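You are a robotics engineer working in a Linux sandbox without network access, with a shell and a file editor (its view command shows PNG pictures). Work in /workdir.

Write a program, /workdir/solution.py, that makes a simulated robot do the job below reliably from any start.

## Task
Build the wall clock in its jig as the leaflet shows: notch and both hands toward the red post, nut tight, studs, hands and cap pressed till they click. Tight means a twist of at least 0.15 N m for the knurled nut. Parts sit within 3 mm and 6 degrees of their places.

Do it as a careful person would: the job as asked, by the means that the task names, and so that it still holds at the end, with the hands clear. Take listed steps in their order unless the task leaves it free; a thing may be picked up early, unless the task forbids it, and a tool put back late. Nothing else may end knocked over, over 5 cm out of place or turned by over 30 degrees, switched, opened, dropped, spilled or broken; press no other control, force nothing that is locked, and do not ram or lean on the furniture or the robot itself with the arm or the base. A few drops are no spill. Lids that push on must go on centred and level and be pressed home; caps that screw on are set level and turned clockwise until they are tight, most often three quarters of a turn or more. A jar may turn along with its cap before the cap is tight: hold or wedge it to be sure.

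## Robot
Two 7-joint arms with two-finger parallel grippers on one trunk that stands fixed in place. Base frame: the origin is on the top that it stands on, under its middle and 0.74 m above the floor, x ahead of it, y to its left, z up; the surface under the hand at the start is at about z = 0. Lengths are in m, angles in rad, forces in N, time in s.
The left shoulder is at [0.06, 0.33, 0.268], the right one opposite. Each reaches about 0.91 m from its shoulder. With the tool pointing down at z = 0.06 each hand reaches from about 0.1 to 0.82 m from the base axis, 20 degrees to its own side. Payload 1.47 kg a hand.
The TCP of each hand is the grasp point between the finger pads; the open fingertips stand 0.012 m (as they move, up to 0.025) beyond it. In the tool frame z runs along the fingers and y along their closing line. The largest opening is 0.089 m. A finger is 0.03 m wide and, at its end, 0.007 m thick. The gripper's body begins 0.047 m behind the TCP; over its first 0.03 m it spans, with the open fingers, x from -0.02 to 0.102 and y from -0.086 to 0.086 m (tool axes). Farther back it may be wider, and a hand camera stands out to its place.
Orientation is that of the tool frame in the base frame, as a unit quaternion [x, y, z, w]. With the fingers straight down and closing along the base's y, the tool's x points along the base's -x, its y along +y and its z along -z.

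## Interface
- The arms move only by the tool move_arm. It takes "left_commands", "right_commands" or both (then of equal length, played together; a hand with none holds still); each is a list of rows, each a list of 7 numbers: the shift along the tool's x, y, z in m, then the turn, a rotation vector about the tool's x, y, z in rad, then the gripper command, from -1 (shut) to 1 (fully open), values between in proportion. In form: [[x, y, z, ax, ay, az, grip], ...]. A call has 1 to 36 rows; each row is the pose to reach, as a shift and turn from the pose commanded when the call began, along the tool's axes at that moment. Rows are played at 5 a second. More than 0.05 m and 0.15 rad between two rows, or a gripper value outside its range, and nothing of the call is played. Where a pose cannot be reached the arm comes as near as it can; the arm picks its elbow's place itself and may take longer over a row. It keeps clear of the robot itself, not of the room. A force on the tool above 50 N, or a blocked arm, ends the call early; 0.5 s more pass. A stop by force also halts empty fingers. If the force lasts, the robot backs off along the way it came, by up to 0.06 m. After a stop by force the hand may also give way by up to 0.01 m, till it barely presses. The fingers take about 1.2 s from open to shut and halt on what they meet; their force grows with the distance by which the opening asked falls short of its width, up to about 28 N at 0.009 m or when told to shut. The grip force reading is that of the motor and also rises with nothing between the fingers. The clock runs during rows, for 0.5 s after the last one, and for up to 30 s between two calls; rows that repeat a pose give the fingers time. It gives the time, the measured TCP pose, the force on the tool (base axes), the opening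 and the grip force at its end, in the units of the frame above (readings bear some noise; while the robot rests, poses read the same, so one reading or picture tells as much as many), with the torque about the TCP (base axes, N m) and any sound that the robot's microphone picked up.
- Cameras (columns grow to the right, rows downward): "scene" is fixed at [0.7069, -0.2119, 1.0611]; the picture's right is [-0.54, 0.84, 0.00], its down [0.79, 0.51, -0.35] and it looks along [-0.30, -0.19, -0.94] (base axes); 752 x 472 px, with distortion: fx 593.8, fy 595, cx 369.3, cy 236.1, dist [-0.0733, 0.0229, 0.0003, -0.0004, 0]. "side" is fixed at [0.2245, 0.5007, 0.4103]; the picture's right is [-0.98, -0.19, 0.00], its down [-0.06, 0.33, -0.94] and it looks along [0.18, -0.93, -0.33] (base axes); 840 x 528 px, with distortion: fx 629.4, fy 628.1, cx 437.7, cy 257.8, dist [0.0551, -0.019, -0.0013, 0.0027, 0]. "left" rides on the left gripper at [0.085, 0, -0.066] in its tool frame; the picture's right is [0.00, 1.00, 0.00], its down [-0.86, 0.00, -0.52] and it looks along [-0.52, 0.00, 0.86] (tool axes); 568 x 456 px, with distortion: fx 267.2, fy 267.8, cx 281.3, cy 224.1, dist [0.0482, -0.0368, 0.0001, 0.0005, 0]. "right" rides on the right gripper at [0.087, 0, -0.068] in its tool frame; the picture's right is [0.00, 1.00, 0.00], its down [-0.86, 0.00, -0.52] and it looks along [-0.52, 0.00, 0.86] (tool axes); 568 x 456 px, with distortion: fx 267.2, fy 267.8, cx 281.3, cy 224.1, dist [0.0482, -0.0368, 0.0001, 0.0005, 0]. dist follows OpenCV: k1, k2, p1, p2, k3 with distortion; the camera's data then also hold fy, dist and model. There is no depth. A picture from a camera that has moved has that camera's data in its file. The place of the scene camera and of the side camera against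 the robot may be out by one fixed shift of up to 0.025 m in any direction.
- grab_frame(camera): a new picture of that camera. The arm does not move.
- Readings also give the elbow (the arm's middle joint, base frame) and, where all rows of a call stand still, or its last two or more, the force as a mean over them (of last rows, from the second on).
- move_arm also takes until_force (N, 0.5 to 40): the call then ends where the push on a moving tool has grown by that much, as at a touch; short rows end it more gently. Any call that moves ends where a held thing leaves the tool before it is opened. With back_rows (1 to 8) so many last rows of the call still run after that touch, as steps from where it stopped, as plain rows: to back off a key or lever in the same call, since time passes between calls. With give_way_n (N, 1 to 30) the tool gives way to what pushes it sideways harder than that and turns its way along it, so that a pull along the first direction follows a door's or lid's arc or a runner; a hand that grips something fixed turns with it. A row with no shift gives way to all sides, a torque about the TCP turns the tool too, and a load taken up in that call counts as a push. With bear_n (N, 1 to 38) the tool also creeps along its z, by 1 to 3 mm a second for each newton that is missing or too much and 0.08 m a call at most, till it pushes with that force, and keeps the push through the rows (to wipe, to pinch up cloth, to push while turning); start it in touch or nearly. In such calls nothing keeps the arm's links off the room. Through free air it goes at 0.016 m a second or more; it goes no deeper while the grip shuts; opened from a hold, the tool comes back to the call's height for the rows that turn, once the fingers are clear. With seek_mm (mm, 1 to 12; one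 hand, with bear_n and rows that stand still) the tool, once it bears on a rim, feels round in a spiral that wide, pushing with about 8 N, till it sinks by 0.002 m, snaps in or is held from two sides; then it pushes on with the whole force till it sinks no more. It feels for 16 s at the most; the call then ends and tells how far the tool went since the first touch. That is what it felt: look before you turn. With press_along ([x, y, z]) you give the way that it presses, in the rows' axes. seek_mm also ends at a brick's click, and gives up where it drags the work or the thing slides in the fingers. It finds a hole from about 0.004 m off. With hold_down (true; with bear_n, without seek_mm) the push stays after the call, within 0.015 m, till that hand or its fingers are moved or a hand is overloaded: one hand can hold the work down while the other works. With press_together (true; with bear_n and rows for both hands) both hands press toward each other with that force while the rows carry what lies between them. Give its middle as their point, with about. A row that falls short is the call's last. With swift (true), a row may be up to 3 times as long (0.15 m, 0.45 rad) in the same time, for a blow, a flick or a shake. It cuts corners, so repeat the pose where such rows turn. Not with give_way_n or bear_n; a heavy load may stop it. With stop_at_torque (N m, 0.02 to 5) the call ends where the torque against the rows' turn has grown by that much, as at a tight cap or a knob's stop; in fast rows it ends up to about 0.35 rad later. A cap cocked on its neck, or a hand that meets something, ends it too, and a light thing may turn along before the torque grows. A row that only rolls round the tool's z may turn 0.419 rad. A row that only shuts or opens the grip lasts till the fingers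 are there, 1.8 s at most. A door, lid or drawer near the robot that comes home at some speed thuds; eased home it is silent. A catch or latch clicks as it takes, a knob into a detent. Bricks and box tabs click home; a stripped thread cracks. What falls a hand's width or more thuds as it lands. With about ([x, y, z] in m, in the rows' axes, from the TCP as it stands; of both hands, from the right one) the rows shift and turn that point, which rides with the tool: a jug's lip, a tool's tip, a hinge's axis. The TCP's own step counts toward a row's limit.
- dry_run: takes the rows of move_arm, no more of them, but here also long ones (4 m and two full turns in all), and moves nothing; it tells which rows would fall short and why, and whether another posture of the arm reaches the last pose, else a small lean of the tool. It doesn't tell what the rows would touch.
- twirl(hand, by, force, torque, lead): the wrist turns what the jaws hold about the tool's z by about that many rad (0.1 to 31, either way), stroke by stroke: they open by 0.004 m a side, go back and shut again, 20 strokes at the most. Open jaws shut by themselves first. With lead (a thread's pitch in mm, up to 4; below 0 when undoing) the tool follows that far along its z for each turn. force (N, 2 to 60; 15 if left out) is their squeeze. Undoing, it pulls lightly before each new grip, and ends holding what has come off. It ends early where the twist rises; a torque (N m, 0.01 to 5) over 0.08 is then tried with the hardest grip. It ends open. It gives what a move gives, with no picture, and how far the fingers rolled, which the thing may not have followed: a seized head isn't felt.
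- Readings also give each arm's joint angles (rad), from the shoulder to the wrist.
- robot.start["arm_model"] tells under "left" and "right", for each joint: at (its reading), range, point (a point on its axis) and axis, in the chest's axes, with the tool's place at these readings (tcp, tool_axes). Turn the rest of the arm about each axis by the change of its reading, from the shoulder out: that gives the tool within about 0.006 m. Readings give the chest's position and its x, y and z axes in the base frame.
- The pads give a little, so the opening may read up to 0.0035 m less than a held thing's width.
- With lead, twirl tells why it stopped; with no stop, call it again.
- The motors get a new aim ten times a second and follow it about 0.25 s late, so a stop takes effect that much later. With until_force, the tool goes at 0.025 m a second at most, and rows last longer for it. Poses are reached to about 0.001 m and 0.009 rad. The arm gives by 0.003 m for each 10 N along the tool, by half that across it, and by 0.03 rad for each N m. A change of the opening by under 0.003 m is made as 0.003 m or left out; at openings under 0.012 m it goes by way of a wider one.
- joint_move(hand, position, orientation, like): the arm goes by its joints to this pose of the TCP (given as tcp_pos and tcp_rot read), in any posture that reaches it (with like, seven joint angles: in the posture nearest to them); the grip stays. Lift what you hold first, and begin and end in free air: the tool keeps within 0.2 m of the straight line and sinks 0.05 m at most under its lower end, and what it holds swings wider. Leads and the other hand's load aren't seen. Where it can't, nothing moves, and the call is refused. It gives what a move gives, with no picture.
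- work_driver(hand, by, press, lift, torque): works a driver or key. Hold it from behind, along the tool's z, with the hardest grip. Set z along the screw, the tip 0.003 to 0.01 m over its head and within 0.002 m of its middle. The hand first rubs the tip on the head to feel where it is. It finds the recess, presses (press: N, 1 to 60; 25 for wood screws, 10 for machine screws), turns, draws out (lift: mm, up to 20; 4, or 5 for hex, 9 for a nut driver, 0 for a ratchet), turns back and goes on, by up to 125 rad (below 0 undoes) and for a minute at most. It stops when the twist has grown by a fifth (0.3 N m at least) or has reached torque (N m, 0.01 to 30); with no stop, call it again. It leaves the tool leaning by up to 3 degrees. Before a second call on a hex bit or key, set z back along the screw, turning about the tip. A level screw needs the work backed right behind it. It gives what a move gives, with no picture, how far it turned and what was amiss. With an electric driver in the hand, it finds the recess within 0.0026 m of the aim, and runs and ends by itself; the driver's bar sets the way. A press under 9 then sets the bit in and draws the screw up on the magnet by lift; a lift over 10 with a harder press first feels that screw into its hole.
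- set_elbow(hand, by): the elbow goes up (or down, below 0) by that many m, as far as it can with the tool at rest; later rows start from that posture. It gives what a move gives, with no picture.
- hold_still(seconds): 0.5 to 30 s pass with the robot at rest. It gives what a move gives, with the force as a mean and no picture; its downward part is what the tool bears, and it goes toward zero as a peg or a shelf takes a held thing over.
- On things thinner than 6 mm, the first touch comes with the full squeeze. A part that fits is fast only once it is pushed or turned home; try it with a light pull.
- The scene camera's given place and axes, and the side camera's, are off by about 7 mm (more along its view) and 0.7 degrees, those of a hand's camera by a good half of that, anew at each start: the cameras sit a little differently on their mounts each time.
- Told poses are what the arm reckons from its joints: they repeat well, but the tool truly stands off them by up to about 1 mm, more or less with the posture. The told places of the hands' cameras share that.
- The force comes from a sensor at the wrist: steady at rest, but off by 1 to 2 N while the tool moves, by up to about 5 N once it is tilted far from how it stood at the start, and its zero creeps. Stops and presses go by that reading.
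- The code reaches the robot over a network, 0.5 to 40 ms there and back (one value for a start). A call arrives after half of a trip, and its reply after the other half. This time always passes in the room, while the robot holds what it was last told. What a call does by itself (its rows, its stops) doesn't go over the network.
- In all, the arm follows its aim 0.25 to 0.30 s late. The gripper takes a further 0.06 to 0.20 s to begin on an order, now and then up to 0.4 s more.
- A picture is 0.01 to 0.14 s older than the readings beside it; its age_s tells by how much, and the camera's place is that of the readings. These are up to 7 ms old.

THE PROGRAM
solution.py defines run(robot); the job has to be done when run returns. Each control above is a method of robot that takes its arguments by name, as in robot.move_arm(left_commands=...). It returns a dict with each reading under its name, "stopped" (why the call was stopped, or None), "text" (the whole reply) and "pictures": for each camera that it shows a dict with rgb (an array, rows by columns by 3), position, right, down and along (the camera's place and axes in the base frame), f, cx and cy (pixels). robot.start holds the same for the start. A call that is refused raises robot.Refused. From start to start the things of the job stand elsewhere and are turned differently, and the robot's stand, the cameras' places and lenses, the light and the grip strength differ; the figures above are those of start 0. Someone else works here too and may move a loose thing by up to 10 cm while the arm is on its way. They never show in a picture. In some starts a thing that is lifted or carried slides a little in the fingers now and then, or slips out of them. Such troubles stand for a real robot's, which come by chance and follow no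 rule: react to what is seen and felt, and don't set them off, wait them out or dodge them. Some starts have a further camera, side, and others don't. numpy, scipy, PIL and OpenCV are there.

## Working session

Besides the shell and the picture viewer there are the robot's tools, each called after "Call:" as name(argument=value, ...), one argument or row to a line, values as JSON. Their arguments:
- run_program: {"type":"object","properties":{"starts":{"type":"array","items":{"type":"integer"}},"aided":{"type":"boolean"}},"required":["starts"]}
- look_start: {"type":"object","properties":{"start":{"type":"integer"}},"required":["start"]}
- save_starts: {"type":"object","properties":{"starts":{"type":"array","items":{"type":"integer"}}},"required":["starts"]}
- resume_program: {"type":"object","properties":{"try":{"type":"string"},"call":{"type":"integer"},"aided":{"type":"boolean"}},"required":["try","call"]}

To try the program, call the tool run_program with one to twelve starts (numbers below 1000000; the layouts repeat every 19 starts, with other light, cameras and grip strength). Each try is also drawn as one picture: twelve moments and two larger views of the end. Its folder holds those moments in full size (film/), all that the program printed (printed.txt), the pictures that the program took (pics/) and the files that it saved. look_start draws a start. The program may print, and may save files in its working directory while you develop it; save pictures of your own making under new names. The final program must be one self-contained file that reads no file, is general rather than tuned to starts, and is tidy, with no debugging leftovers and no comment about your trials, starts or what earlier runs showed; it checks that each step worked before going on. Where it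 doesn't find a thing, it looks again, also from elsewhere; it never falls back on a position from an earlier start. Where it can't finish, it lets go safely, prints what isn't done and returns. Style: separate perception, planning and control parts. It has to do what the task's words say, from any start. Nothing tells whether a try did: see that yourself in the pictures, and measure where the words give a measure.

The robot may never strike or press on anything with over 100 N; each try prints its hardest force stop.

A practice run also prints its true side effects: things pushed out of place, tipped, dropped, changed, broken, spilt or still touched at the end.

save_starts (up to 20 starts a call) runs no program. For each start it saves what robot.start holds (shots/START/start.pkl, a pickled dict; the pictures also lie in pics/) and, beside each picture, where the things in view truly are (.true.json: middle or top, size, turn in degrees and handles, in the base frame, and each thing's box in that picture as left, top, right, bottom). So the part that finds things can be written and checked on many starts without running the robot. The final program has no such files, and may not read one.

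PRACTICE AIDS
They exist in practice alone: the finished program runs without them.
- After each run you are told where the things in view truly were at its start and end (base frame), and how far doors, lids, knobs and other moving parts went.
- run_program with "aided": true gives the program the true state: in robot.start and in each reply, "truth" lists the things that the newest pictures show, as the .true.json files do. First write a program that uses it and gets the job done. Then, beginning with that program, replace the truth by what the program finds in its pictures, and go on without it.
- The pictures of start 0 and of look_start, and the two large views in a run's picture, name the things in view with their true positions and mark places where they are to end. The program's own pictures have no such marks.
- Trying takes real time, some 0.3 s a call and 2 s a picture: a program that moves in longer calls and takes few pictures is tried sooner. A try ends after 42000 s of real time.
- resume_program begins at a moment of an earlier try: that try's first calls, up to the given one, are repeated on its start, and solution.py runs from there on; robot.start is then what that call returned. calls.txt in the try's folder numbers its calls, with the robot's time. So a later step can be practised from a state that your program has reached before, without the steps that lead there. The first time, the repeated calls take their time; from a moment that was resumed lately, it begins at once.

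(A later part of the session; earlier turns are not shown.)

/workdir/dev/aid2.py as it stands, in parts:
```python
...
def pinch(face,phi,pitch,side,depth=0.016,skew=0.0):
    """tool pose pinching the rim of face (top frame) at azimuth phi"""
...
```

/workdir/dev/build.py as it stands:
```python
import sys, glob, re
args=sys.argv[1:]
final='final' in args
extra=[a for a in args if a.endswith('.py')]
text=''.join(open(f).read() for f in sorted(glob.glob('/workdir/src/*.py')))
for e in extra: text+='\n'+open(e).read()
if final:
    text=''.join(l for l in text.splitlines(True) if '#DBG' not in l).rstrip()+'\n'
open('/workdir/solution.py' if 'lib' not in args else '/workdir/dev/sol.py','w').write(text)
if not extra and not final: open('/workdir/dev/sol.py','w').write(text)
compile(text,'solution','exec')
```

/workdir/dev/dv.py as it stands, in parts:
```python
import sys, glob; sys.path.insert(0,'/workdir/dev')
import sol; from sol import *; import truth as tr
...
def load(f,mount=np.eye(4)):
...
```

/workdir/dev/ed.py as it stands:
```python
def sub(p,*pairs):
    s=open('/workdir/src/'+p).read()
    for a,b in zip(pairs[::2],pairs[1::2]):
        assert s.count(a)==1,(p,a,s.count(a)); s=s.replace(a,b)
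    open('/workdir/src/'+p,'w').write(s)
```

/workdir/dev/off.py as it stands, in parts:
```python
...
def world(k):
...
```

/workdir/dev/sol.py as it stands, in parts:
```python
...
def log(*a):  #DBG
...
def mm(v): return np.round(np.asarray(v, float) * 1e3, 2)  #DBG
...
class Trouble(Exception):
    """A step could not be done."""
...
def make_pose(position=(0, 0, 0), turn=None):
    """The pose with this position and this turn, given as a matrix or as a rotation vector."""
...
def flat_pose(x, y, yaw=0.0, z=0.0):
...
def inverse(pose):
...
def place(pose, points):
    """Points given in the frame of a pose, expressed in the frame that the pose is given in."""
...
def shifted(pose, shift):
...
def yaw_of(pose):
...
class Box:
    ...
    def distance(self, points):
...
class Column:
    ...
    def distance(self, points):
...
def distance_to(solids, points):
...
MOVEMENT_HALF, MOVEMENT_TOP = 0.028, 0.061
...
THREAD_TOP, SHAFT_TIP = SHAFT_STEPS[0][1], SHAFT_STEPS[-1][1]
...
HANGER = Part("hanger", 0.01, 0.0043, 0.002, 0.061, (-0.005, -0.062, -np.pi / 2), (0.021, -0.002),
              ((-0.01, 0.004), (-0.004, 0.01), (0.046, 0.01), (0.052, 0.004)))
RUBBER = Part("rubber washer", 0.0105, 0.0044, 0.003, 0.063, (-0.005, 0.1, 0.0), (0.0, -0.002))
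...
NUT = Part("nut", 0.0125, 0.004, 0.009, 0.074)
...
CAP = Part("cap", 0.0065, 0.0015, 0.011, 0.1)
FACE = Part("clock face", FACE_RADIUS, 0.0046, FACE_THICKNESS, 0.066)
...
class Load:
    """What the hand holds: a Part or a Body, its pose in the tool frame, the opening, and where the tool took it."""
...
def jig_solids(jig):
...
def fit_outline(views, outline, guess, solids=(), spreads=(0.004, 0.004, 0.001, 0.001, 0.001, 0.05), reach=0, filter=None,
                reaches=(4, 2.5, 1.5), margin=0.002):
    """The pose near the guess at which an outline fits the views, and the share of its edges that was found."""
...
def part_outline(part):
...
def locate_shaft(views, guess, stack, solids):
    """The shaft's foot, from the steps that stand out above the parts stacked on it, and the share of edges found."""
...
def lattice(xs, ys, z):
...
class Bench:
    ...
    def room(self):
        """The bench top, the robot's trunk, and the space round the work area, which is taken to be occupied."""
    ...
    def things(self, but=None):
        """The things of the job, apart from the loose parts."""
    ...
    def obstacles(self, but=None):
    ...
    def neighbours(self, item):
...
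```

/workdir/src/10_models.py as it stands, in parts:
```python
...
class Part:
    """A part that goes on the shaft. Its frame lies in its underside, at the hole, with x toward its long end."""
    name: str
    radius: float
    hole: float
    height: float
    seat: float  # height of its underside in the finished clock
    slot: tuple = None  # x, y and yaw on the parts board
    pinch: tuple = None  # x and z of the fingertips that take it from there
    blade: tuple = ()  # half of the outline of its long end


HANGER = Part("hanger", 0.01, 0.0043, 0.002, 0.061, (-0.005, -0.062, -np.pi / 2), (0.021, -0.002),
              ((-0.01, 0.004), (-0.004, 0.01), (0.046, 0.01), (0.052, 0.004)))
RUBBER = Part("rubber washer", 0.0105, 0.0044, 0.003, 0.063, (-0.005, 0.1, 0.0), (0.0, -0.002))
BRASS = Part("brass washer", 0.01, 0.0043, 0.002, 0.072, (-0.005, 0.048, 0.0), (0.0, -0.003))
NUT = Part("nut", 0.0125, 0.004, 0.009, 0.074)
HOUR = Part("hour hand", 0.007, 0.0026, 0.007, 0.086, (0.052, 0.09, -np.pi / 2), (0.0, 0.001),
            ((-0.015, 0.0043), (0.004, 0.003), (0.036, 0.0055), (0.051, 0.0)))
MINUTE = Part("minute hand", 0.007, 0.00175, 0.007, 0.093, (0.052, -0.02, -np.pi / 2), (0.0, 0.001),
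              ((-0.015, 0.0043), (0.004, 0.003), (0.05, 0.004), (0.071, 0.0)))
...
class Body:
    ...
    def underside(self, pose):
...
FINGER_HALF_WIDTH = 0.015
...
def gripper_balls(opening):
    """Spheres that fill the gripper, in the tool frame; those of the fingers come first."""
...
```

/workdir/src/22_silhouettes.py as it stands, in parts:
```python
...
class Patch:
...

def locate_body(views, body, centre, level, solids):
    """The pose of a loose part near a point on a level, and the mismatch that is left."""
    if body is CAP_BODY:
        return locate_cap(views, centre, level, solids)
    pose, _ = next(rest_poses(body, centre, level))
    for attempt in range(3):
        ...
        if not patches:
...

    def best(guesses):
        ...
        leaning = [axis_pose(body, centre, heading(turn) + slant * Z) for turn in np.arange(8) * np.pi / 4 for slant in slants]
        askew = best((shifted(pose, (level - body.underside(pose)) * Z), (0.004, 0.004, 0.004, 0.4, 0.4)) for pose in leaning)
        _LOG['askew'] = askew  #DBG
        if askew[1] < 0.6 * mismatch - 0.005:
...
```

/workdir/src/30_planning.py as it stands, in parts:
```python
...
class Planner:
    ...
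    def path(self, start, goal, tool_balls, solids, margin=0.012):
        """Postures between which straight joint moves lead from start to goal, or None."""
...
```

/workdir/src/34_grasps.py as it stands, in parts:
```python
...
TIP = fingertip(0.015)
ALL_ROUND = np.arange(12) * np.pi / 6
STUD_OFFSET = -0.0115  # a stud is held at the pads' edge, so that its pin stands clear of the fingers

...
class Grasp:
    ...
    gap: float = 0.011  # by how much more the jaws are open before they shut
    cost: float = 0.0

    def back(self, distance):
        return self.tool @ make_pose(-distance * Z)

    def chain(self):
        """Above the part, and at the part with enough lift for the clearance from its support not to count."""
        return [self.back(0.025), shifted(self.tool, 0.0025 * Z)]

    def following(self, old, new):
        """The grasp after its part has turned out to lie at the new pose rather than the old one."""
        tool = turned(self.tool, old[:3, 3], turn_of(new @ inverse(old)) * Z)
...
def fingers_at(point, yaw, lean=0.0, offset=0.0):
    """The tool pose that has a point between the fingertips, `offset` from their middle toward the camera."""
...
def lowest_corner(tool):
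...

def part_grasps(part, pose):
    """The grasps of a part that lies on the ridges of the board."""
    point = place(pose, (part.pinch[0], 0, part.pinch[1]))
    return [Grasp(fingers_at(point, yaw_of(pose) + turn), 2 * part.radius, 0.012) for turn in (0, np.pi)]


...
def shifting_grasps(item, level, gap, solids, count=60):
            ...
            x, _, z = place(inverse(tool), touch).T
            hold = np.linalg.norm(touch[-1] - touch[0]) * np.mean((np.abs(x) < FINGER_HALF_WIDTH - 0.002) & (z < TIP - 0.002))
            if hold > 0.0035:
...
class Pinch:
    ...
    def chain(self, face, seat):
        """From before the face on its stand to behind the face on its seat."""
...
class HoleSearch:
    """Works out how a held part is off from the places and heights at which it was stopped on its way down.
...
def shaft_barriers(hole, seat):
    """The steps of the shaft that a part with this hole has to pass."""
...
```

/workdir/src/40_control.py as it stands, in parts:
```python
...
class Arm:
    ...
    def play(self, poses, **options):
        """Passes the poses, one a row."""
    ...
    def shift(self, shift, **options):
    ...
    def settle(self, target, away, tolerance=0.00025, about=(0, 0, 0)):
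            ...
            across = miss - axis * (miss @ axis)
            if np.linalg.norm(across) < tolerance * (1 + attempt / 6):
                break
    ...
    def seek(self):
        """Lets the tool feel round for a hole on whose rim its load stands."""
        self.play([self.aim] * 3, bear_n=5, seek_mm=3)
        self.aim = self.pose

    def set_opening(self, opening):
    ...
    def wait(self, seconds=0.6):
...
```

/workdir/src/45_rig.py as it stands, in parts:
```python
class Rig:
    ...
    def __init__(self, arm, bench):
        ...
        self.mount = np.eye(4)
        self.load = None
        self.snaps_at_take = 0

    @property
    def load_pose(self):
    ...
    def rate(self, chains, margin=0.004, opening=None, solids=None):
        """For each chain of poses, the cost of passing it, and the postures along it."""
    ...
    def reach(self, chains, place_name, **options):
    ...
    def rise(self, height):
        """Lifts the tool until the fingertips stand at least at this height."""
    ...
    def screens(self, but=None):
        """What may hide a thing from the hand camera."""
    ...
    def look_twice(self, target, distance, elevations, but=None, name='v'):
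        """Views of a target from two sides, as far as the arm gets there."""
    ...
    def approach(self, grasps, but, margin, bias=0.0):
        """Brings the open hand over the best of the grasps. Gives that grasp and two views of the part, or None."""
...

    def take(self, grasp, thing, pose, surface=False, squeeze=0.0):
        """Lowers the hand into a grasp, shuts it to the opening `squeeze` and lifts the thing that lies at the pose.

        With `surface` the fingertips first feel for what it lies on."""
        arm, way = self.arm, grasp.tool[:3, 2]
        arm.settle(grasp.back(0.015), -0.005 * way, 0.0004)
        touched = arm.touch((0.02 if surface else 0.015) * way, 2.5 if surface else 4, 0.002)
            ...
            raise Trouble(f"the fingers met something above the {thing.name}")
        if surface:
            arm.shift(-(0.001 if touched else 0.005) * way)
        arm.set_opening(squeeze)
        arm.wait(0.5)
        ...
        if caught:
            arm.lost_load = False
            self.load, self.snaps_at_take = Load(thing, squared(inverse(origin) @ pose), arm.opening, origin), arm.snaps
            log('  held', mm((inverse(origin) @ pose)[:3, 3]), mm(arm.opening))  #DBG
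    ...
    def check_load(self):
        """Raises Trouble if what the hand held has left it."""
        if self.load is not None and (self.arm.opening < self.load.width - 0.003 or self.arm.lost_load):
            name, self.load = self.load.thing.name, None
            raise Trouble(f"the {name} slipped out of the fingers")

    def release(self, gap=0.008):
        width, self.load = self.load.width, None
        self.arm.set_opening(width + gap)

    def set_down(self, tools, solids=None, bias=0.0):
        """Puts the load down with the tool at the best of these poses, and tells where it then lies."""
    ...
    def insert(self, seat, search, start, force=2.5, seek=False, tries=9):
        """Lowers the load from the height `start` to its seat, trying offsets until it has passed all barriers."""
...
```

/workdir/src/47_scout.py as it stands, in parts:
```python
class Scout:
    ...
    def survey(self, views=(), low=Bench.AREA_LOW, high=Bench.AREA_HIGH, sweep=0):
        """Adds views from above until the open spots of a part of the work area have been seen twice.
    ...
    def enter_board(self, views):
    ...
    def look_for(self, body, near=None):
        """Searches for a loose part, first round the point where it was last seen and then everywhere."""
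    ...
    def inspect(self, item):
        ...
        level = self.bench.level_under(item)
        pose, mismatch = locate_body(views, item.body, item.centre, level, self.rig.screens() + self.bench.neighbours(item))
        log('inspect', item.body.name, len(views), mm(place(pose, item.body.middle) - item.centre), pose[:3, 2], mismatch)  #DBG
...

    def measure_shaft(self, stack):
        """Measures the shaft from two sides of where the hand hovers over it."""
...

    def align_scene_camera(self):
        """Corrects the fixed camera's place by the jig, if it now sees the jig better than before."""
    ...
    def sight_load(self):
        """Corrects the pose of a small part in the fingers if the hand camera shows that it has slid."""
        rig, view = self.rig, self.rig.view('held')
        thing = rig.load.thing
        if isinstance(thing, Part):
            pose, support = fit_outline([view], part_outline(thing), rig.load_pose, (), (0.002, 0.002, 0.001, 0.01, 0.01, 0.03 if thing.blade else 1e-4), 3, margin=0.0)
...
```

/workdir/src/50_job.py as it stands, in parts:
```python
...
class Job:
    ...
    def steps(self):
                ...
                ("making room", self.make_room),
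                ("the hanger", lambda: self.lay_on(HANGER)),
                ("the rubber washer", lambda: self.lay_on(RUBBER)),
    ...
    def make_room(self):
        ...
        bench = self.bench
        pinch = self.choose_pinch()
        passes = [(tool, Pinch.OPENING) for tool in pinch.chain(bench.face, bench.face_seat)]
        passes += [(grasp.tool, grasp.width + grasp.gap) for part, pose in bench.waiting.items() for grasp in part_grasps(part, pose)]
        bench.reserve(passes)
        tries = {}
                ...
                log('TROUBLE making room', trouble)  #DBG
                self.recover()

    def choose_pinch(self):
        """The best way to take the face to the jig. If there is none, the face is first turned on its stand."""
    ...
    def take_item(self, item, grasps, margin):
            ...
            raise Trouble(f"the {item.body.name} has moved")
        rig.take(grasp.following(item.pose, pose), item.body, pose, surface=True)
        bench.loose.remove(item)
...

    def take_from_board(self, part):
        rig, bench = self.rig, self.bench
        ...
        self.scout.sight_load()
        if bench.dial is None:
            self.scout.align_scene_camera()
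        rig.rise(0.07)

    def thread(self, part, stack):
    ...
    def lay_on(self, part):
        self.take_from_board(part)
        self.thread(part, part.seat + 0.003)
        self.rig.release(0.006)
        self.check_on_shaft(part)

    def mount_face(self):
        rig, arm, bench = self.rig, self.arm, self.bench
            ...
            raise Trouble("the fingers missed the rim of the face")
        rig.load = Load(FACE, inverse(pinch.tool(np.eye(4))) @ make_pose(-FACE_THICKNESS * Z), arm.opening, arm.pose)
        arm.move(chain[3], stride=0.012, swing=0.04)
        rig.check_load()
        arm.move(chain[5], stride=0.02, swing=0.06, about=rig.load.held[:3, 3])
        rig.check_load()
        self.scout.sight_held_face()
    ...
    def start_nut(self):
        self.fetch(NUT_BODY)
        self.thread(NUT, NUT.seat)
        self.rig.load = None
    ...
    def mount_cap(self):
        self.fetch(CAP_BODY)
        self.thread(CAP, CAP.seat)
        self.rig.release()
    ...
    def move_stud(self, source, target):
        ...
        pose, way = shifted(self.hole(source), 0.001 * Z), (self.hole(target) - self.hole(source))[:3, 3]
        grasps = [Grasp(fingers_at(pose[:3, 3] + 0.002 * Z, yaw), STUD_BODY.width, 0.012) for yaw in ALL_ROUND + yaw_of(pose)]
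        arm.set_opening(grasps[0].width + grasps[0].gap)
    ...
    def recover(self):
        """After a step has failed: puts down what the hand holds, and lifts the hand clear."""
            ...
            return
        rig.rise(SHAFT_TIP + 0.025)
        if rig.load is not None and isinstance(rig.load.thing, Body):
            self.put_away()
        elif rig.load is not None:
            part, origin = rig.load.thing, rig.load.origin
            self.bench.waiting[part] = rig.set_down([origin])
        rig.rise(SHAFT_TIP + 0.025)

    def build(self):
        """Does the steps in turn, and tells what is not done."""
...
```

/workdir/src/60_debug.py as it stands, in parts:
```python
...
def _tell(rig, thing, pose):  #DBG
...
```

View /workdir/view/a.png

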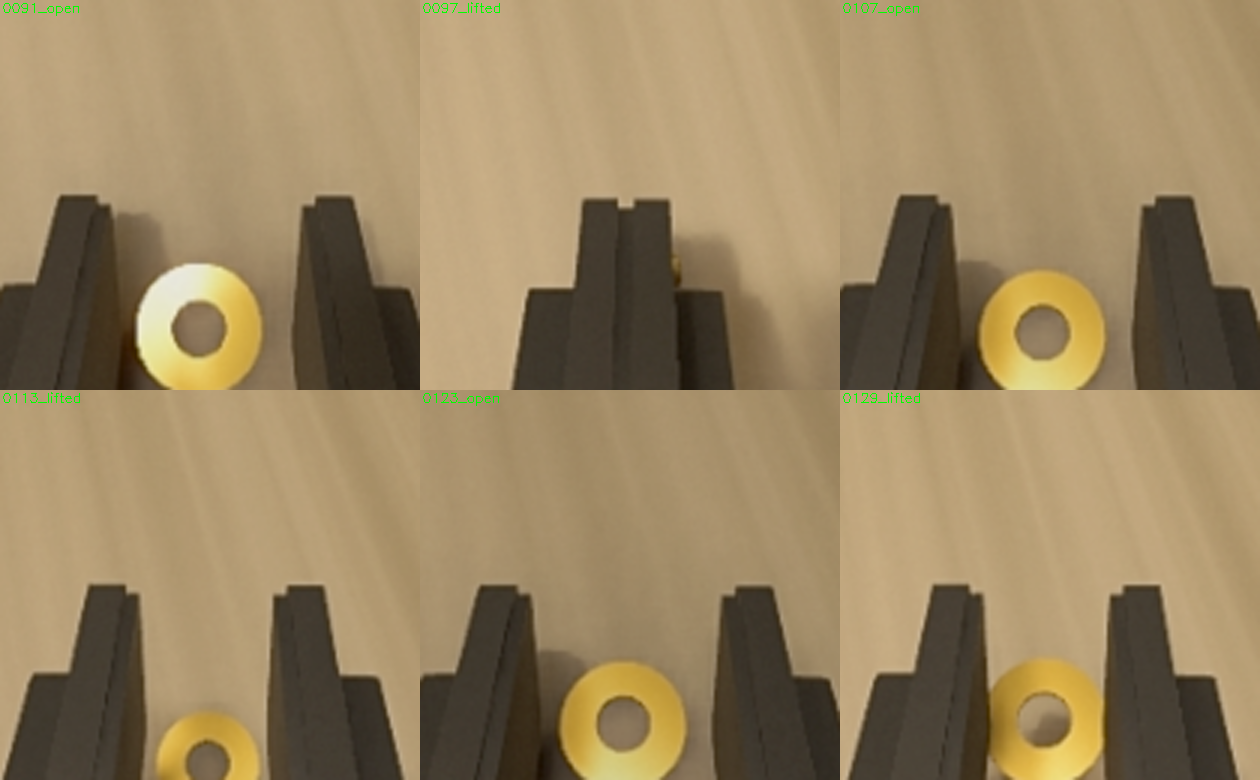

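```bash
cd /workdir
python3 - <<'E'
import sys; sys.path.insert(0,'/workdir/dev')
from ed import sub
sub('10_models.py','''    pinch: tuple = None  # x and z of the fingertips that take it from there
''','''    tips: float = 0.0  # how high above its underside the fingertips should stand
''','''    blade: tuple = ()  # half of the outline of its long end
''','''    blade: tuple = ()  # half of the outline of its long end
    grips: tuple = (0.0,)  # the places along its x where it can be taken, the best first
''','(0.021, -0.002),','-0.002,','(0.046, 0.01), (0.052, 0.004)))','(0.046, 0.01), (0.052, 0.004)), (0.021, 0.032, 0.044, 0.008))',
'(0.0, -0.002))','-0.002)','(0.0, -0.003))','-0.003)','(0.052, 0.09, -np.pi / 2), (0.0, 0.001),','(0.052, 0.09, -np.pi / 2), 0.001,','(0.052, -0.02, -np.pi / 2), (0.0, 0.001),','(0.052, -0.02, -np.pi / 2), 0.001,')
sub('34_grasps.py','''STUD_OFFSET =''','''PAD_END = TIP - 0.002
STUD_OFFSET =''','''    cost: float = 0.0

    def back(self, distance):
        return self.tool @ make_pose(-distance * Z)
''','''    cost: float = 0.0
    spare: float = 0.001  # the fingertips feel for what the part lies on and stay this far off it; None if they don't
    from_above: bool = False  # whether the hand comes straight down rather than along its fingers

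    @property
    def way(self):
        return -Z if self.from_above else self.tool[:3, 2]

    def back(self, distance):
        return shifted(self.tool, -distance * self.way)
''','''def part_grasps(part, pose):
    """The grasps of a part that lies on the ridges of the board."""
    point = place(pose, (part.pinch[0], 0, part.pinch[1]))
    return [Grasp(fingers_at(point, yaw_of(pose) + turn), 2 * part.radius, 0.012) for turn in (0, np.pi)]
''','''def part_grasps(part, pose, solids):
    """The grasps of a flat part, however it lies, that bring the pads far enough down its edges.

    The pads end short of the fingertips, so on a bare surface only the corners of far-leaning fingers get a hold."""
    solids = [solid for solid in solids if solid.distance(pose[:3, 3]) < 0.3]
    width, gap = 2 * part.radius, 0.012
    balls = np.r_[gripper_balls(width + gap), gripper_balls(width)]
    if part.blade:
        yaws = np.arctan2(-pose[0, 1], pose[1, 1]) + ALL_ROUND[::6]
    else:
        yaws = yaw_of(pose) + ALL_ROUND if abs(pose[2, 2]) > 0.98 else np.arctan2(pose[1, 2], pose[0, 2]) + ALL_ROUND[::6]
    slants = ((0.0, 0.0), (-0.2, -0.006), (0.2, 0.006), (-0.6, -0.013), (0.6, 0.013), (-1.15, -0.0214))
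    sinks = np.linspace(0, max(part.height / 2 - part.tips, 0.0025), 13)
    grasps = []
    for (rank, x), yaw, (lean, offset) in itertools.product(enumerate(part.grips), yaws, slants):
        edge = place(pose, lattice((x,), (0,), 0) + np.linspace(0, part.height, 21)[:, None] * Z)
        tool = fingers_at(edge[10], yaw, lean, offset)
        tool = shifted(tool, (edge[10, 2] - lowest_corner(tool)) * Z)
        centres = place(tool, balls[:, :3]) - np.r_[-0.02, -0.01, sinks][:, None, None] * Z
        free = int(np.cumprod((distance_to(solids, centres) - balls[:, 3]).min(1) > -0.0005).sum()) - 2
        if free > 0:
            tool, grounded = shifted(tool, -sinks[free - 1] * Z), free < len(sinks)
            across, _, along = place(inverse(tool), edge).T
            hold = part.height * np.mean((np.abs(across) < FINGER_HALF_WIDTH) & (along < PAD_END))
            if hold > 0.0006:
                cost = 1.5 * abs(lean) + 1500 * max(0.0018 - hold, 0) + 0.5 * grounded + 0.2 * rank
                grasps.append(Grasp(tool, width, gap, cost, 0.0 if grounded else None, True))
    return sorted(grasps, key=lambda grasp: grasp.cost)[:40]
''','(z < TIP - 0.002))','(z < PAD_END))')
sub('45_rig.py','''    def take(self, grasp, thing, pose, surface=False, squeeze=0.0):
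        """Lowers the hand into a grasp, shuts it to the opening `squeeze` and lifts the thing that lies at the pose.

        With `surface` the fingertips first feel for what it lies on."""
        arm, way = self.arm, grasp.tool[:3, 2]
''','''    def take(self, grasp, thing, pose, squeeze=0.0):
        """Lowers the hand into a grasp, shuts it to the opening `squeeze` and lifts the thing that lies at the pose."""
        arm, way, surface = self.arm, grasp.way, grasp.spare is not None
''','''        if surface:
            arm.shift(-(0.001 if touched else 0.005) * way)
''','''        if surface and (grasp.spare or not touched):
            arm.shift(-(grasp.spare if touched else 0.005) * way)
''')
sub('40_control.py','''        self.play([self.aim] * 3, bear_n=5, seek_mm=3)
''','''        self.play([self.aim] * 3, bear_n=5, seek_mm=3, press_along=[*map(float, -self.aim[2, :3])])
''')
sub('22_silhouettes.py','def locate_body(views, body, centre, level, solids):','def locate_body(views, body, centre, level, solids, before=None):',
'''"""The pose of a loose part near a point on a level, and the mismatch that is left."""''','''"""The pose of a loose part near a point on a level, and the mismatch that is left. `before` is its last known pose."""''',
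'''        askew = best((shifted(pose, (level - body.underside(pose)) * Z), (0.004, 0.004, 0.004, 0.4, 0.4)) for pose in leaning)
''','''        leaning = [shifted(pose, (level - body.underside(pose)) * Z) for pose in leaning] + ([] if before is None else [before])
        askew = best((pose, (0.004, 0.004, 0.004, 0.4, 0.4)) for pose in leaning)
''')
sub('47_scout.py','self.rig.screens() + self.bench.neighbours(item))','self.rig.screens() + self.bench.neighbours(item), item.pose)')
E
python3 dev/build.py lib; cd dev; cat dv.py | head -40; cat > t27.py <<'E'
from off import *
for k in range(19):
    rig=world(k); b=rig.bench; out=[]; t0=time.time()
    for part,pose in b.waiting.items():
        so=b.room()+b.things(part)+b.other_arm
        G=part_grasps(part,pose,so); c=rig.rate([g.chain() for g in G],-0.001,G[0].width+G[0].gap,so)[0]+[g.cost for g in G]; g=G[np.argmin(c)]
        out.append('%s n%d c%.1f lean%.0f tip%.1f %s'%(part.name[:4],np.isfinite(c).sum(),c.min(),np.degrees(np.arccos(-g.tool[2,2])),1e3*(lowest_corner(g.tool)-pose[2,3]),g.spare))
    print(k,' | '.join(out).replace(' None',''),'%.0fs'%(time.time()-t0),flush=True)
E
python3 t27.py
```

```text
import sys, glob; sys.path.insert(0,'/workdir/dev')
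import sol; from sol import *; import truth as tr
sol.log=log=lambda *a: None
def load(f,mount=np.eye(4)):
    d=pickle.load(open(f,'rb')); v=View(d['pic'],mount,d.get('tool'),d.get('w',0.089)); v.d=d; v.name=f.split('/')[-1][:-4]; return v
def views(run,pat,mount=np.eye(4)): return [load(f,mount) for f in sorted(glob.glob(f'/workdir/runs/{run}/*_{pat}.pkl'))]
def tjig(s):
    o,a=tr.jig(s); return flat_pose(o[0],o[1],a)
def draw(e,pose,camera=None,sc=3,pad=15,maxs=560):
    px=e.view.project(place(pose,e.points),camera); lo=np.maximum(px.min(0)-pad,0).astype(int); hi=np.minimum(px.max(0)+pad,e.view.size).astype(int)
    sc=min(sc,maxs/(hi-lo).max())
    im=(255*(e.view.image[lo[1]:hi[1],lo[0]:hi[0],::-1]/255)**0.75).astype(np.uint8); im=cv2.resize(im,None,fx=sc,fy=sc,interpolation=cv2.INTER_CUBIC)
    er=e.errors(pose,camera)
    for p,x,w in zip(px,er,e.weights):
        cv2.circle(im,tuple((((p-lo+.5)*sc-.5)*8).astype(int).tolist()),8,(0,255,0) if abs(x)<.8 and w>.2 else (255,0,255),-1,cv2.LINE_AA,3)
    return im
def mont(ims,cols,out='m'):
    h=max(i.shape[0] for i in ims); w=max(i.shape[1] for i in ims)
    ims=[cv2.copyMakeBorder(i,0,h-i.shape[0],0,w-i.shape[1],cv2.BORDER_CONSTANT) for i in ims]
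    while len(ims)%cols: ims.append(np.zeros_like(ims[0]))
    cv2.imwrite('/workdir/view/'+out+'.png',np.vstack([np.hstack(ims[i:i+cols]) for i in range(0,len(ims),cols)]))
def rect(v,T,xr,yr,res,grid=0.01,gain=1.0):
    xs=np.arange(xr[0],xr[1],res); ys=np.arange(yr[1],yr[0],-res)
    P=place(T,np.stack([*np.meshgrid(xs,ys),np.zeros((len(ys),len(xs)))],-1))
    im=np.mean([cv2.remap(w.image[:,:,::-1].copy(),w.project(P).astype(np.float32),None,cv2.INTER_CUBIC) for w in (v if isinstance(v,list) else [v])],0)
    im=(255*np.clip(im/255.*gain,0,1)**0.7).astype(np.uint8); ov=im.copy()
    for g in np.arange(np.ceil(xr[0]/grid),xr[1]/grid):
        c=int(round((g*grid-xr[0])/res)); cv2.line(ov,(c,0),(c,len(ys)),(255,255,0),1)
        if g%2==0: [cv2.putText(i,'%d'%round(g*grid*1e3),(c+1,10),0,0.35,(0,0,255),1) for i in (im,ov)]
    for g in np.arange(np.ceil(yr[0]/grid),yr[1]/grid):
        c=int(round((yr[1]-g*grid)/res)); cv2.line(ov,(0,c),(len(xs),c),(255,255,0),1)
        if g%2==0: [cv2.putText(i,'%d'%round(g*grid*1e3),(0,c-1),0,0.35,(0,0,255),1) for i in (im,ov)]
    return cv2.addWeighted(im,0.8,ov,0.2,0)
def dims(items,make,d0,prior=0.001,slop=None,rounds=(3,2,1.5),solids=lambda p:[]):
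    """items: list of (views,pose); make(d)->outline; fits d and one pose for each item"""
    keys=list(d0); d=dict(d0); poses=[p for v,p in items]; slop=np.array(slop or [.001,.001,.001,.002,.002,.02])
    for reach in rounds:
        o=make(d); sets=[]
        for k,(vs,_) in enumerate(items):
            for v in vs:
0 hang n6 c1.5 lean0 tip-2.0 | rubb n36 c0.3 lean0 tip-2.0 | bras n32 c0.8 lean0 tip-3.0 | hour n11 c0.9 lean11 tip1.0 | minu n12 c0.8 lean11 tip1.0 2s
1 hang n6 c1.7 lean0 tip-2.0 | rubb n34 c0.4 lean0 tip-2.0 | bras n31 c0.9 lean0 tip-3.0 | hour n12 c0.8 lean11 tip1.0 | minu n12 c0.8 lean11 tip1.0 2s
2 hang n6 c0.2 lean0 tip-2.0 | rubb n31 c1.1 lean0 tip-2.0 | bras n28 c1.0 lean0 tip-3.0 | hour n10 c0.2 lean0 tip1.0 | minu n10 c0.2 lean0 tip1.0 2s
3 hang n6 c1.5 lean0 tip-2.0 | rubb n37 c0.5 lean0 tip-2.0 | bras n29 c1.4 lean0 tip-3.0 | hour n10 c0.2 lean0 tip1.0 | minu n12 c0.7 lean0 tip1.0 2s
4 hang n7 c1.0 lean0 tip-2.0 | rubb n39 c0.2 lean0 tip-2.0 | bras n33 c0.4 lean0 tip-3.0 | hour n10 c0.2 lean0 tip1.0 | minu n12 c0.2 lean0 tip1.0 2s
5 hang n10 c0.2 lean0 tip-2.0 | rubb n39 c0.1 lean0 tip-2.0 | bras n36 c0.1 lean0 tip-3.0 | hour n10 c0.2 lean0 tip1.0 | minu n12 c0.5 lean11 tip1.0 2s
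6 hang n10 c1.5 lean0 tip-2.0 | rubb n40 c0.1 lean0 tip-2.0 | bras n31 c0.4 lean0 tip-3.0 | hour n10 c0.2 lean0 tip1.0 | minu n12 c0.4 lean0 tip1.0 2s
7 hang n6 c0.8 lean0 tip-2.0 | rubb n34 c0.5 lean0 tip-2.0 | bras n27 c0.8 lean0 tip-3.0 | hour n11 c0.1 lean0 tip1.0 | minu n12 c0.2 lean0 tip1.0 2s
8 hang n6 c1.3 lean0 tip-2.0 | rubb n35 c0.2 lean0 tip-2.0 | bras n31 c0.5 lean0 tip-3.0 | hour n10 c0.6 lean11 tip1.0 | minu n12 c0.9 lean11 tip1.0 2s
9 hang n7 c1.0 lean0 tip-2.0 | rubb n39 c0.2 lean0 tip-2.0 | bras n33 c0.4 lean0 tip-3.0 | hour n10 c0.2 lean0 tip1.0 | minu n12 c0.2 lean0 tip1.0 2s
10 hang n10 c0.2 lean0 tip-2.0 | rubb n35 c0.4 lean0 tip-2.0 | bras n34 c0.4 lean0 tip-3.0 | hour n12 c1.1 lean11 tip1.0 | minu n12 c1.0 lean11 tip1.0 2s
11 hang n6 c1.5 lean0 tip-2.0 | rubb n35 c1.0 lean0 tip-2.0 | bras n29 c1.6 lean0 tip-3.0 | hour n10 c0.3 lean0 tip1.0 | minu n12 c0.8 lean0 tip1.0 2s
12 hang n8 c0.8 lean0 tip-2.0 | rubb n38 c0.1 lean0 tip-2.0 | bras n31 c0.3 lean0 tip-3.0 | hour n10 c0.5 lean11 tip1.0 | minu n12 c0.9 lean11 tip1.0 2s
13 hang n6 c0.2 lean0 tip-2.0 | rubb n36 c0.4 lean0 tip-2.0 | bras n30 c0.4 lean0 tip-3.0 | hour n11 c0.1 lean0 tip1.0 | minu n11 c0.1 lean0 tip1.0 2s
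14 hang n7 c1.1 lean0 tip-2.0 | rubb n39 c0.2 lean0 tip-2.0 | bras n33 c0.4 lean0 tip-3.0 | hour n10 c0.2 lean0 tip1.0 | minu n12 c0.2 lean0 tip1.0 2s
15 hang n7 c1.5 lean0 tip-2.0 | rubb n35 c0.5 lean0 tip-2.0 | bras n27 c1.3 lean0 tip-3.0 | hour n8 c0.8 lean11 tip1.0 | minu n8 c1.1 lean0 tip1.0 2s
16 hang n6 c1.5 lean0 tip-2.0 | rubb n37 c0.5 lean0 tip-2.0 | bras n31 c1.3 lean0 tip-3.0 | hour n12 c0.1 lean0 tip1.0 | minu n12 c0.6 lean0 tip1.0 2s
17 hang n6 c1.6 lean0 tip-2.0 | rubb n35 c0.9 lean0 tip-2.0 | bras n29 c1.6 lean34 tip-3.0 | hour n8 c0.7 lean11 tip1.0 | minu n5 c1.3 lean34 tip1.0 2s
18 hang n9 c0.9 lean0 tip-2.0 | rubb n39 c0.1 lean0 tip-2.0 | bras n33 c0.2 lean0 tip-3.0 | hour n10 c0.3 lean0 tip1.0 | minu n12 c0.9 lean11 tip1.0 2s
```

```bash
cd /workdir && python3 - <<'E'
import sys,re; sys.path.insert(0,'/workdir/dev')
from ed import sub
sub('34_grasps.py','(-0.2, -0.006), (0.2, 0.006)','(-0.2, -0.009), (0.2, 0.009)','cost = 1.5 * abs(lean) + 1500','cost = 2.2 * abs(lean) ** 0.5 + 1500',
'edge = place(pose, lattice((x,), (0,), 0) + np.linspace(0, part.height, 21)[:, None] * Z)','edge = place(pose, x * X + np.linspace(0, part.height, 21)[:, None] * Z)')
s=open('src/47_scout.py').read()
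a=s.index('    def measure_shaft'); b=s.index('    def align_scene_camera')
s=s[:a]+'''    def sight_shaft(self, stack):
        """Measures the shaft, on which the parts stand as high as `stack`, and gives the views that it took."""
        bench = self.bench
        views = self.rig.look_twice(bench.shaft[:3, 3] + (SHAFT_TIP + 0.003) * Z, 0.135, (1.0, 1.2, 0.85), name='shaft')
        if stack < SHAFT_TIP - 0.008:
            shaft, support = locate_shaft(views, bench.shaft, stack, [])
            log('shaft', mm(place(inverse(bench.jig), shaft[:3, 3])), support, len(views))  #DBG
            if support > 0.5 and len(views) == 2 and np.linalg.norm((shaft - bench.jig)[:2, 3]) < 0.003:
                bench.shaft = flat_pose(*shaft[:2, 3], yaw_of(bench.jig))
        return views

'''+s[b:]
open('src/47_scout.py','w').write(s)
s=open('src/50_job.py').read()
a=s.index('    def take_from_board'); b=s.index('    def mount_face')
s=s[:a]+'''    def take_part(self, part):
        """Gets a flat part into the hand from where it waits."""
        rig, bench = self.rig, self.bench
        guess = bench.waiting[part]
        grasps = part_grasps(part, guess, bench.obstacles(part))
        later = [min(rig.rate(self.shaft_chains(part, inverse(grasp.tool) @ guess)[::3], 0.0, grasp.width)[0]) for grasp in grasps[:14]]
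        approached = rig.approach(grasps[:14], part, -0.001, np.array(later))
        if approached is None:
            raise Trouble(f"the arm found no way to the {part.name}")
        grasp, views = approached
        pose, support = fit_outline(views, part_outline(part), guess, (), (0.003, 0.003, 0.001, 1e-6, 1e-6, 0.04 if part.blade else 1e-6), 7)
        log('part', part.name, mm(place(inverse(guess), pose[:3, 3])), np.degrees(yaw_of(inverse(guess) @ pose)), support, 'lean', np.degrees(np.arccos(-grasp.tool[2, 2])))  #DBG
        _tell(rig, part, pose)  #DBG
        if support < 0.5:
            rig.rise(0.1)
            self.scout.enter_board(self.scout.survey())
            raise Trouble(f"the {part.name} is not in its place on the board")
        del bench.waiting[part]
        rig.take(grasp.following(guess, pose), part, pose, squeeze=0.0185 if part is RUBBER else 0.0)
        rig.rise(0.07)

    def shaft_chains(self, part, held):
        """The ways for the tool to bring a part, held like this, down over the shaft."""
        return [[self.bench.shaft @ flat_pose(0, 0, turn, z) @ inverse(held) for z in (self.HOVER, SHAFT_TIP + 0.008)]
                for turn in ([0.0] if part.blade else ALL_ROUND)]

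    def thread(self, part):
        """Lowers the part in the hand over the shaft."""
        rig, bench = self.rig, self.bench
        turn = ALL_ROUND[rig.reach(self.shaft_chains(part, rig.load.held), "the shaft", margin=0.002)]
        self.scout.sight_load()
        search = HoleSearch(shaft_barriers(part.hole, part.seat), (0.0005, 0.0005, 0.0))
        rig.insert(bench.shaft @ flat_pose(0, 0, turn, part.seat), search, SHAFT_TIP + 0.003, seek=part is not HANGER)

    def check_on_shaft(self, part):
        """Lifts the hand off a part that it has let go, and makes sure by sight that the part lies on its seat."""
        self.rig.rise(SHAFT_TIP + 0.015)
        views = self.scout.sight_shaft(part.seat + part.height + 0.001)
        seat = shifted(self.bench.shaft, part.seat * Z)
        pose, support = fit_outline(views, part_outline(part), seat, jig_solids(self.bench.shaft)[3:4], (0.001, 0.001, 0.002, 1e-6, 1e-6, 0.06 if part.blade else 1e-6), 4)
        log('seated', part.name, mm(place(inverse(seat), pose[:3, 3])), np.degrees(yaw_of(inverse(seat) @ pose)), support)  #DBG
        _tell(self.rig, part, seat)  #DBG

    def lay_on(self, part):
        if part not in self.bench.waiting:
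            raise Trouble(f"the {part.name} is lost")
        self.take_part(part)
        self.thread(part)
        self.rig.release(0.006)
        self.check_on_shaft(part)

'''+s[b:]
s=s.replace('''        self.take_from_board(part)
        self.thread(part, part.seat - 0.001)
        self.rig.release()
        self.check_on_shaft(part)
''','''        self.lay_on(part)
''').replace('self.thread(NUT, NUT.seat)','self.thread(NUT)').replace('self.thread(CAP, CAP.seat)','self.thread(CAP)').replace(', pose, surface=True)',', pose)')
s=s.replace('''for part, pose in bench.waiting.items() for grasp in part_grasps(part, pose)]''','''for part, pose in bench.waiting.items()
                   for grasp in part_grasps(part, pose, bench.things(part))[:2]]''')
s=s.replace('''                ("the hanger", lambda''','''                ("measuring the shaft", lambda: self.scout.sight_shaft(MOVEMENT_TOP + 0.003)),
                ("the hanger", lambda''')
s=s.replace('''        pinch = self.choose_pinch()
        face, seat = bench.face, bench.face_seat
''','''        pinch = self.choose_pinch()
        self.scout.align_scene_camera()
        face, seat = bench.face, bench.face_seat
''')
s=s.replace('STUD_BODY.width, 0.012) for yaw','STUD_BODY.width, 0.012, spare=None) for yaw')
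s=s.replace('''        rig.take(grasp.following(item.pose, pose), item.body, pose)
        bench.loose.remove(item)
''','''        try:
            rig.take(grasp.following(item.pose, pose), item.body, pose)
        finally:
            if rig.load is not None or rig.dropped is not None:
                bench.loose.remove(item)
''')
s=s.replace('''        rig.rise(SHAFT_TIP + 0.025)
        if rig.load is not None and isinstance''','''        rig.rise(SHAFT_TIP + 0.025)
        if rig.dropped is not None:
            (thing, point), rig.dropped = rig.dropped, None
            log('DROPPED', thing.name, 'at', mm(place(inverse(self.bench.jig), point)))  #DBG
            self.arm.wait(2); self.arm.set_opening(0.03); rig.look_twice(point * (1, 1, 0) + 0.04 * Z, 0.24, (1.35, 1.1), name='dropped'); _tell(rig, thing, make_pose(point))  #DBG
            if isinstance(thing, Body):
                self.scout.missing.append(thing)
                self.scout.look_for(thing, point)
        if rig.load is not None and isinstance''')
s=s.replace('''                    self.recover()
                    if attempt == 3:
''','''                    try: self.recover()  #DBG
                    except Trouble as second: log('TROUBLE in recover', second)  #DBG
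                    if attempt == 2 and number > 0: log('SKIPPED', name); print('SKIPPED', name, trouble); break  #DBG
                    if attempt == 3:
''')
s=s.replace("        rig.load = Load(FACE,","        arm.lost_load = False\n        rig.load = Load(FACE,")
open('src/50_job.py','w').write(s)
sub('45_rig.py','''        self.load = None
        self.snaps_at_take''','''        self.load = None
        self.dropped = None  # what has slipped out, and where
        self.snaps_at_take''','''            name, self.load = self.load.thing.name, None
            raise Trouble(f"the {name} slipped out of the fingers")''','''            self.dropped, self.load = (self.load.thing, self.load_pose[:3, 3]), None
            raise Trouble(f"the {self.dropped[0].name} slipped out of the fingers")''')
sub('47_scout.py','''        thing = rig.load.thing
        if isinstance(thing, Part):''','''        rig.check_load()
        thing = rig.load.thing
        if isinstance(thing, Part):''')
E
grep -n "align_scene" src/*.py; grep -n "def settle" -A14 src/40_control.py | head -3
```

```text
src/47_scout.py:176:    def align_scene_camera(self):
src/50_job.py:260:        self.scout.align_scene_camera()
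89:    def settle(self, target, away, tolerance=0.00025, about=(0, 0, 0)):
90-        """Comes up to the target from `away` again and again until the tool's point `about` lands squarely on it."""
91-        axis, wanted = unit(away), place(target, about)
```

```bash
cd /workdir && python3 - <<'E'
import sys,re; sys.path.insert(0,'/workdir/dev')
from ed import sub
sub('40_control.py','''            if np.linalg.norm(across) < tolerance * (1 + attempt / 6):''','''            if np.linalg.norm(across) < tolerance * (1 + attempt / 6) or self.lost_load:''')
sub('45_rig.py','self.load.width - 0.003 or','self.load.width - 0.0017 or','''            self.dropped, self.load = (self.load.thing, self.load_pose[:3, 3]), None
''','''            self.dropped, self.load, self.arm.lost_load = (self.load.thing, self.load_pose[:3, 3]), None, False
''','''        width, self.load = self.load.width, None
        self.arm.set_opening(width + gap)
''','''        width, self.load = self.load.width, None
        self.arm.set_opening(width + gap)
        self.arm.lost_load = False
''')
sub('50_job.py','''        del bench.waiting[part]
''','''        if bench.dial is None:
            self.scout.align_scene_camera()
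        del bench.waiting[part]
''')
E
python3 dev/build.py
```

```text
(no output)
```

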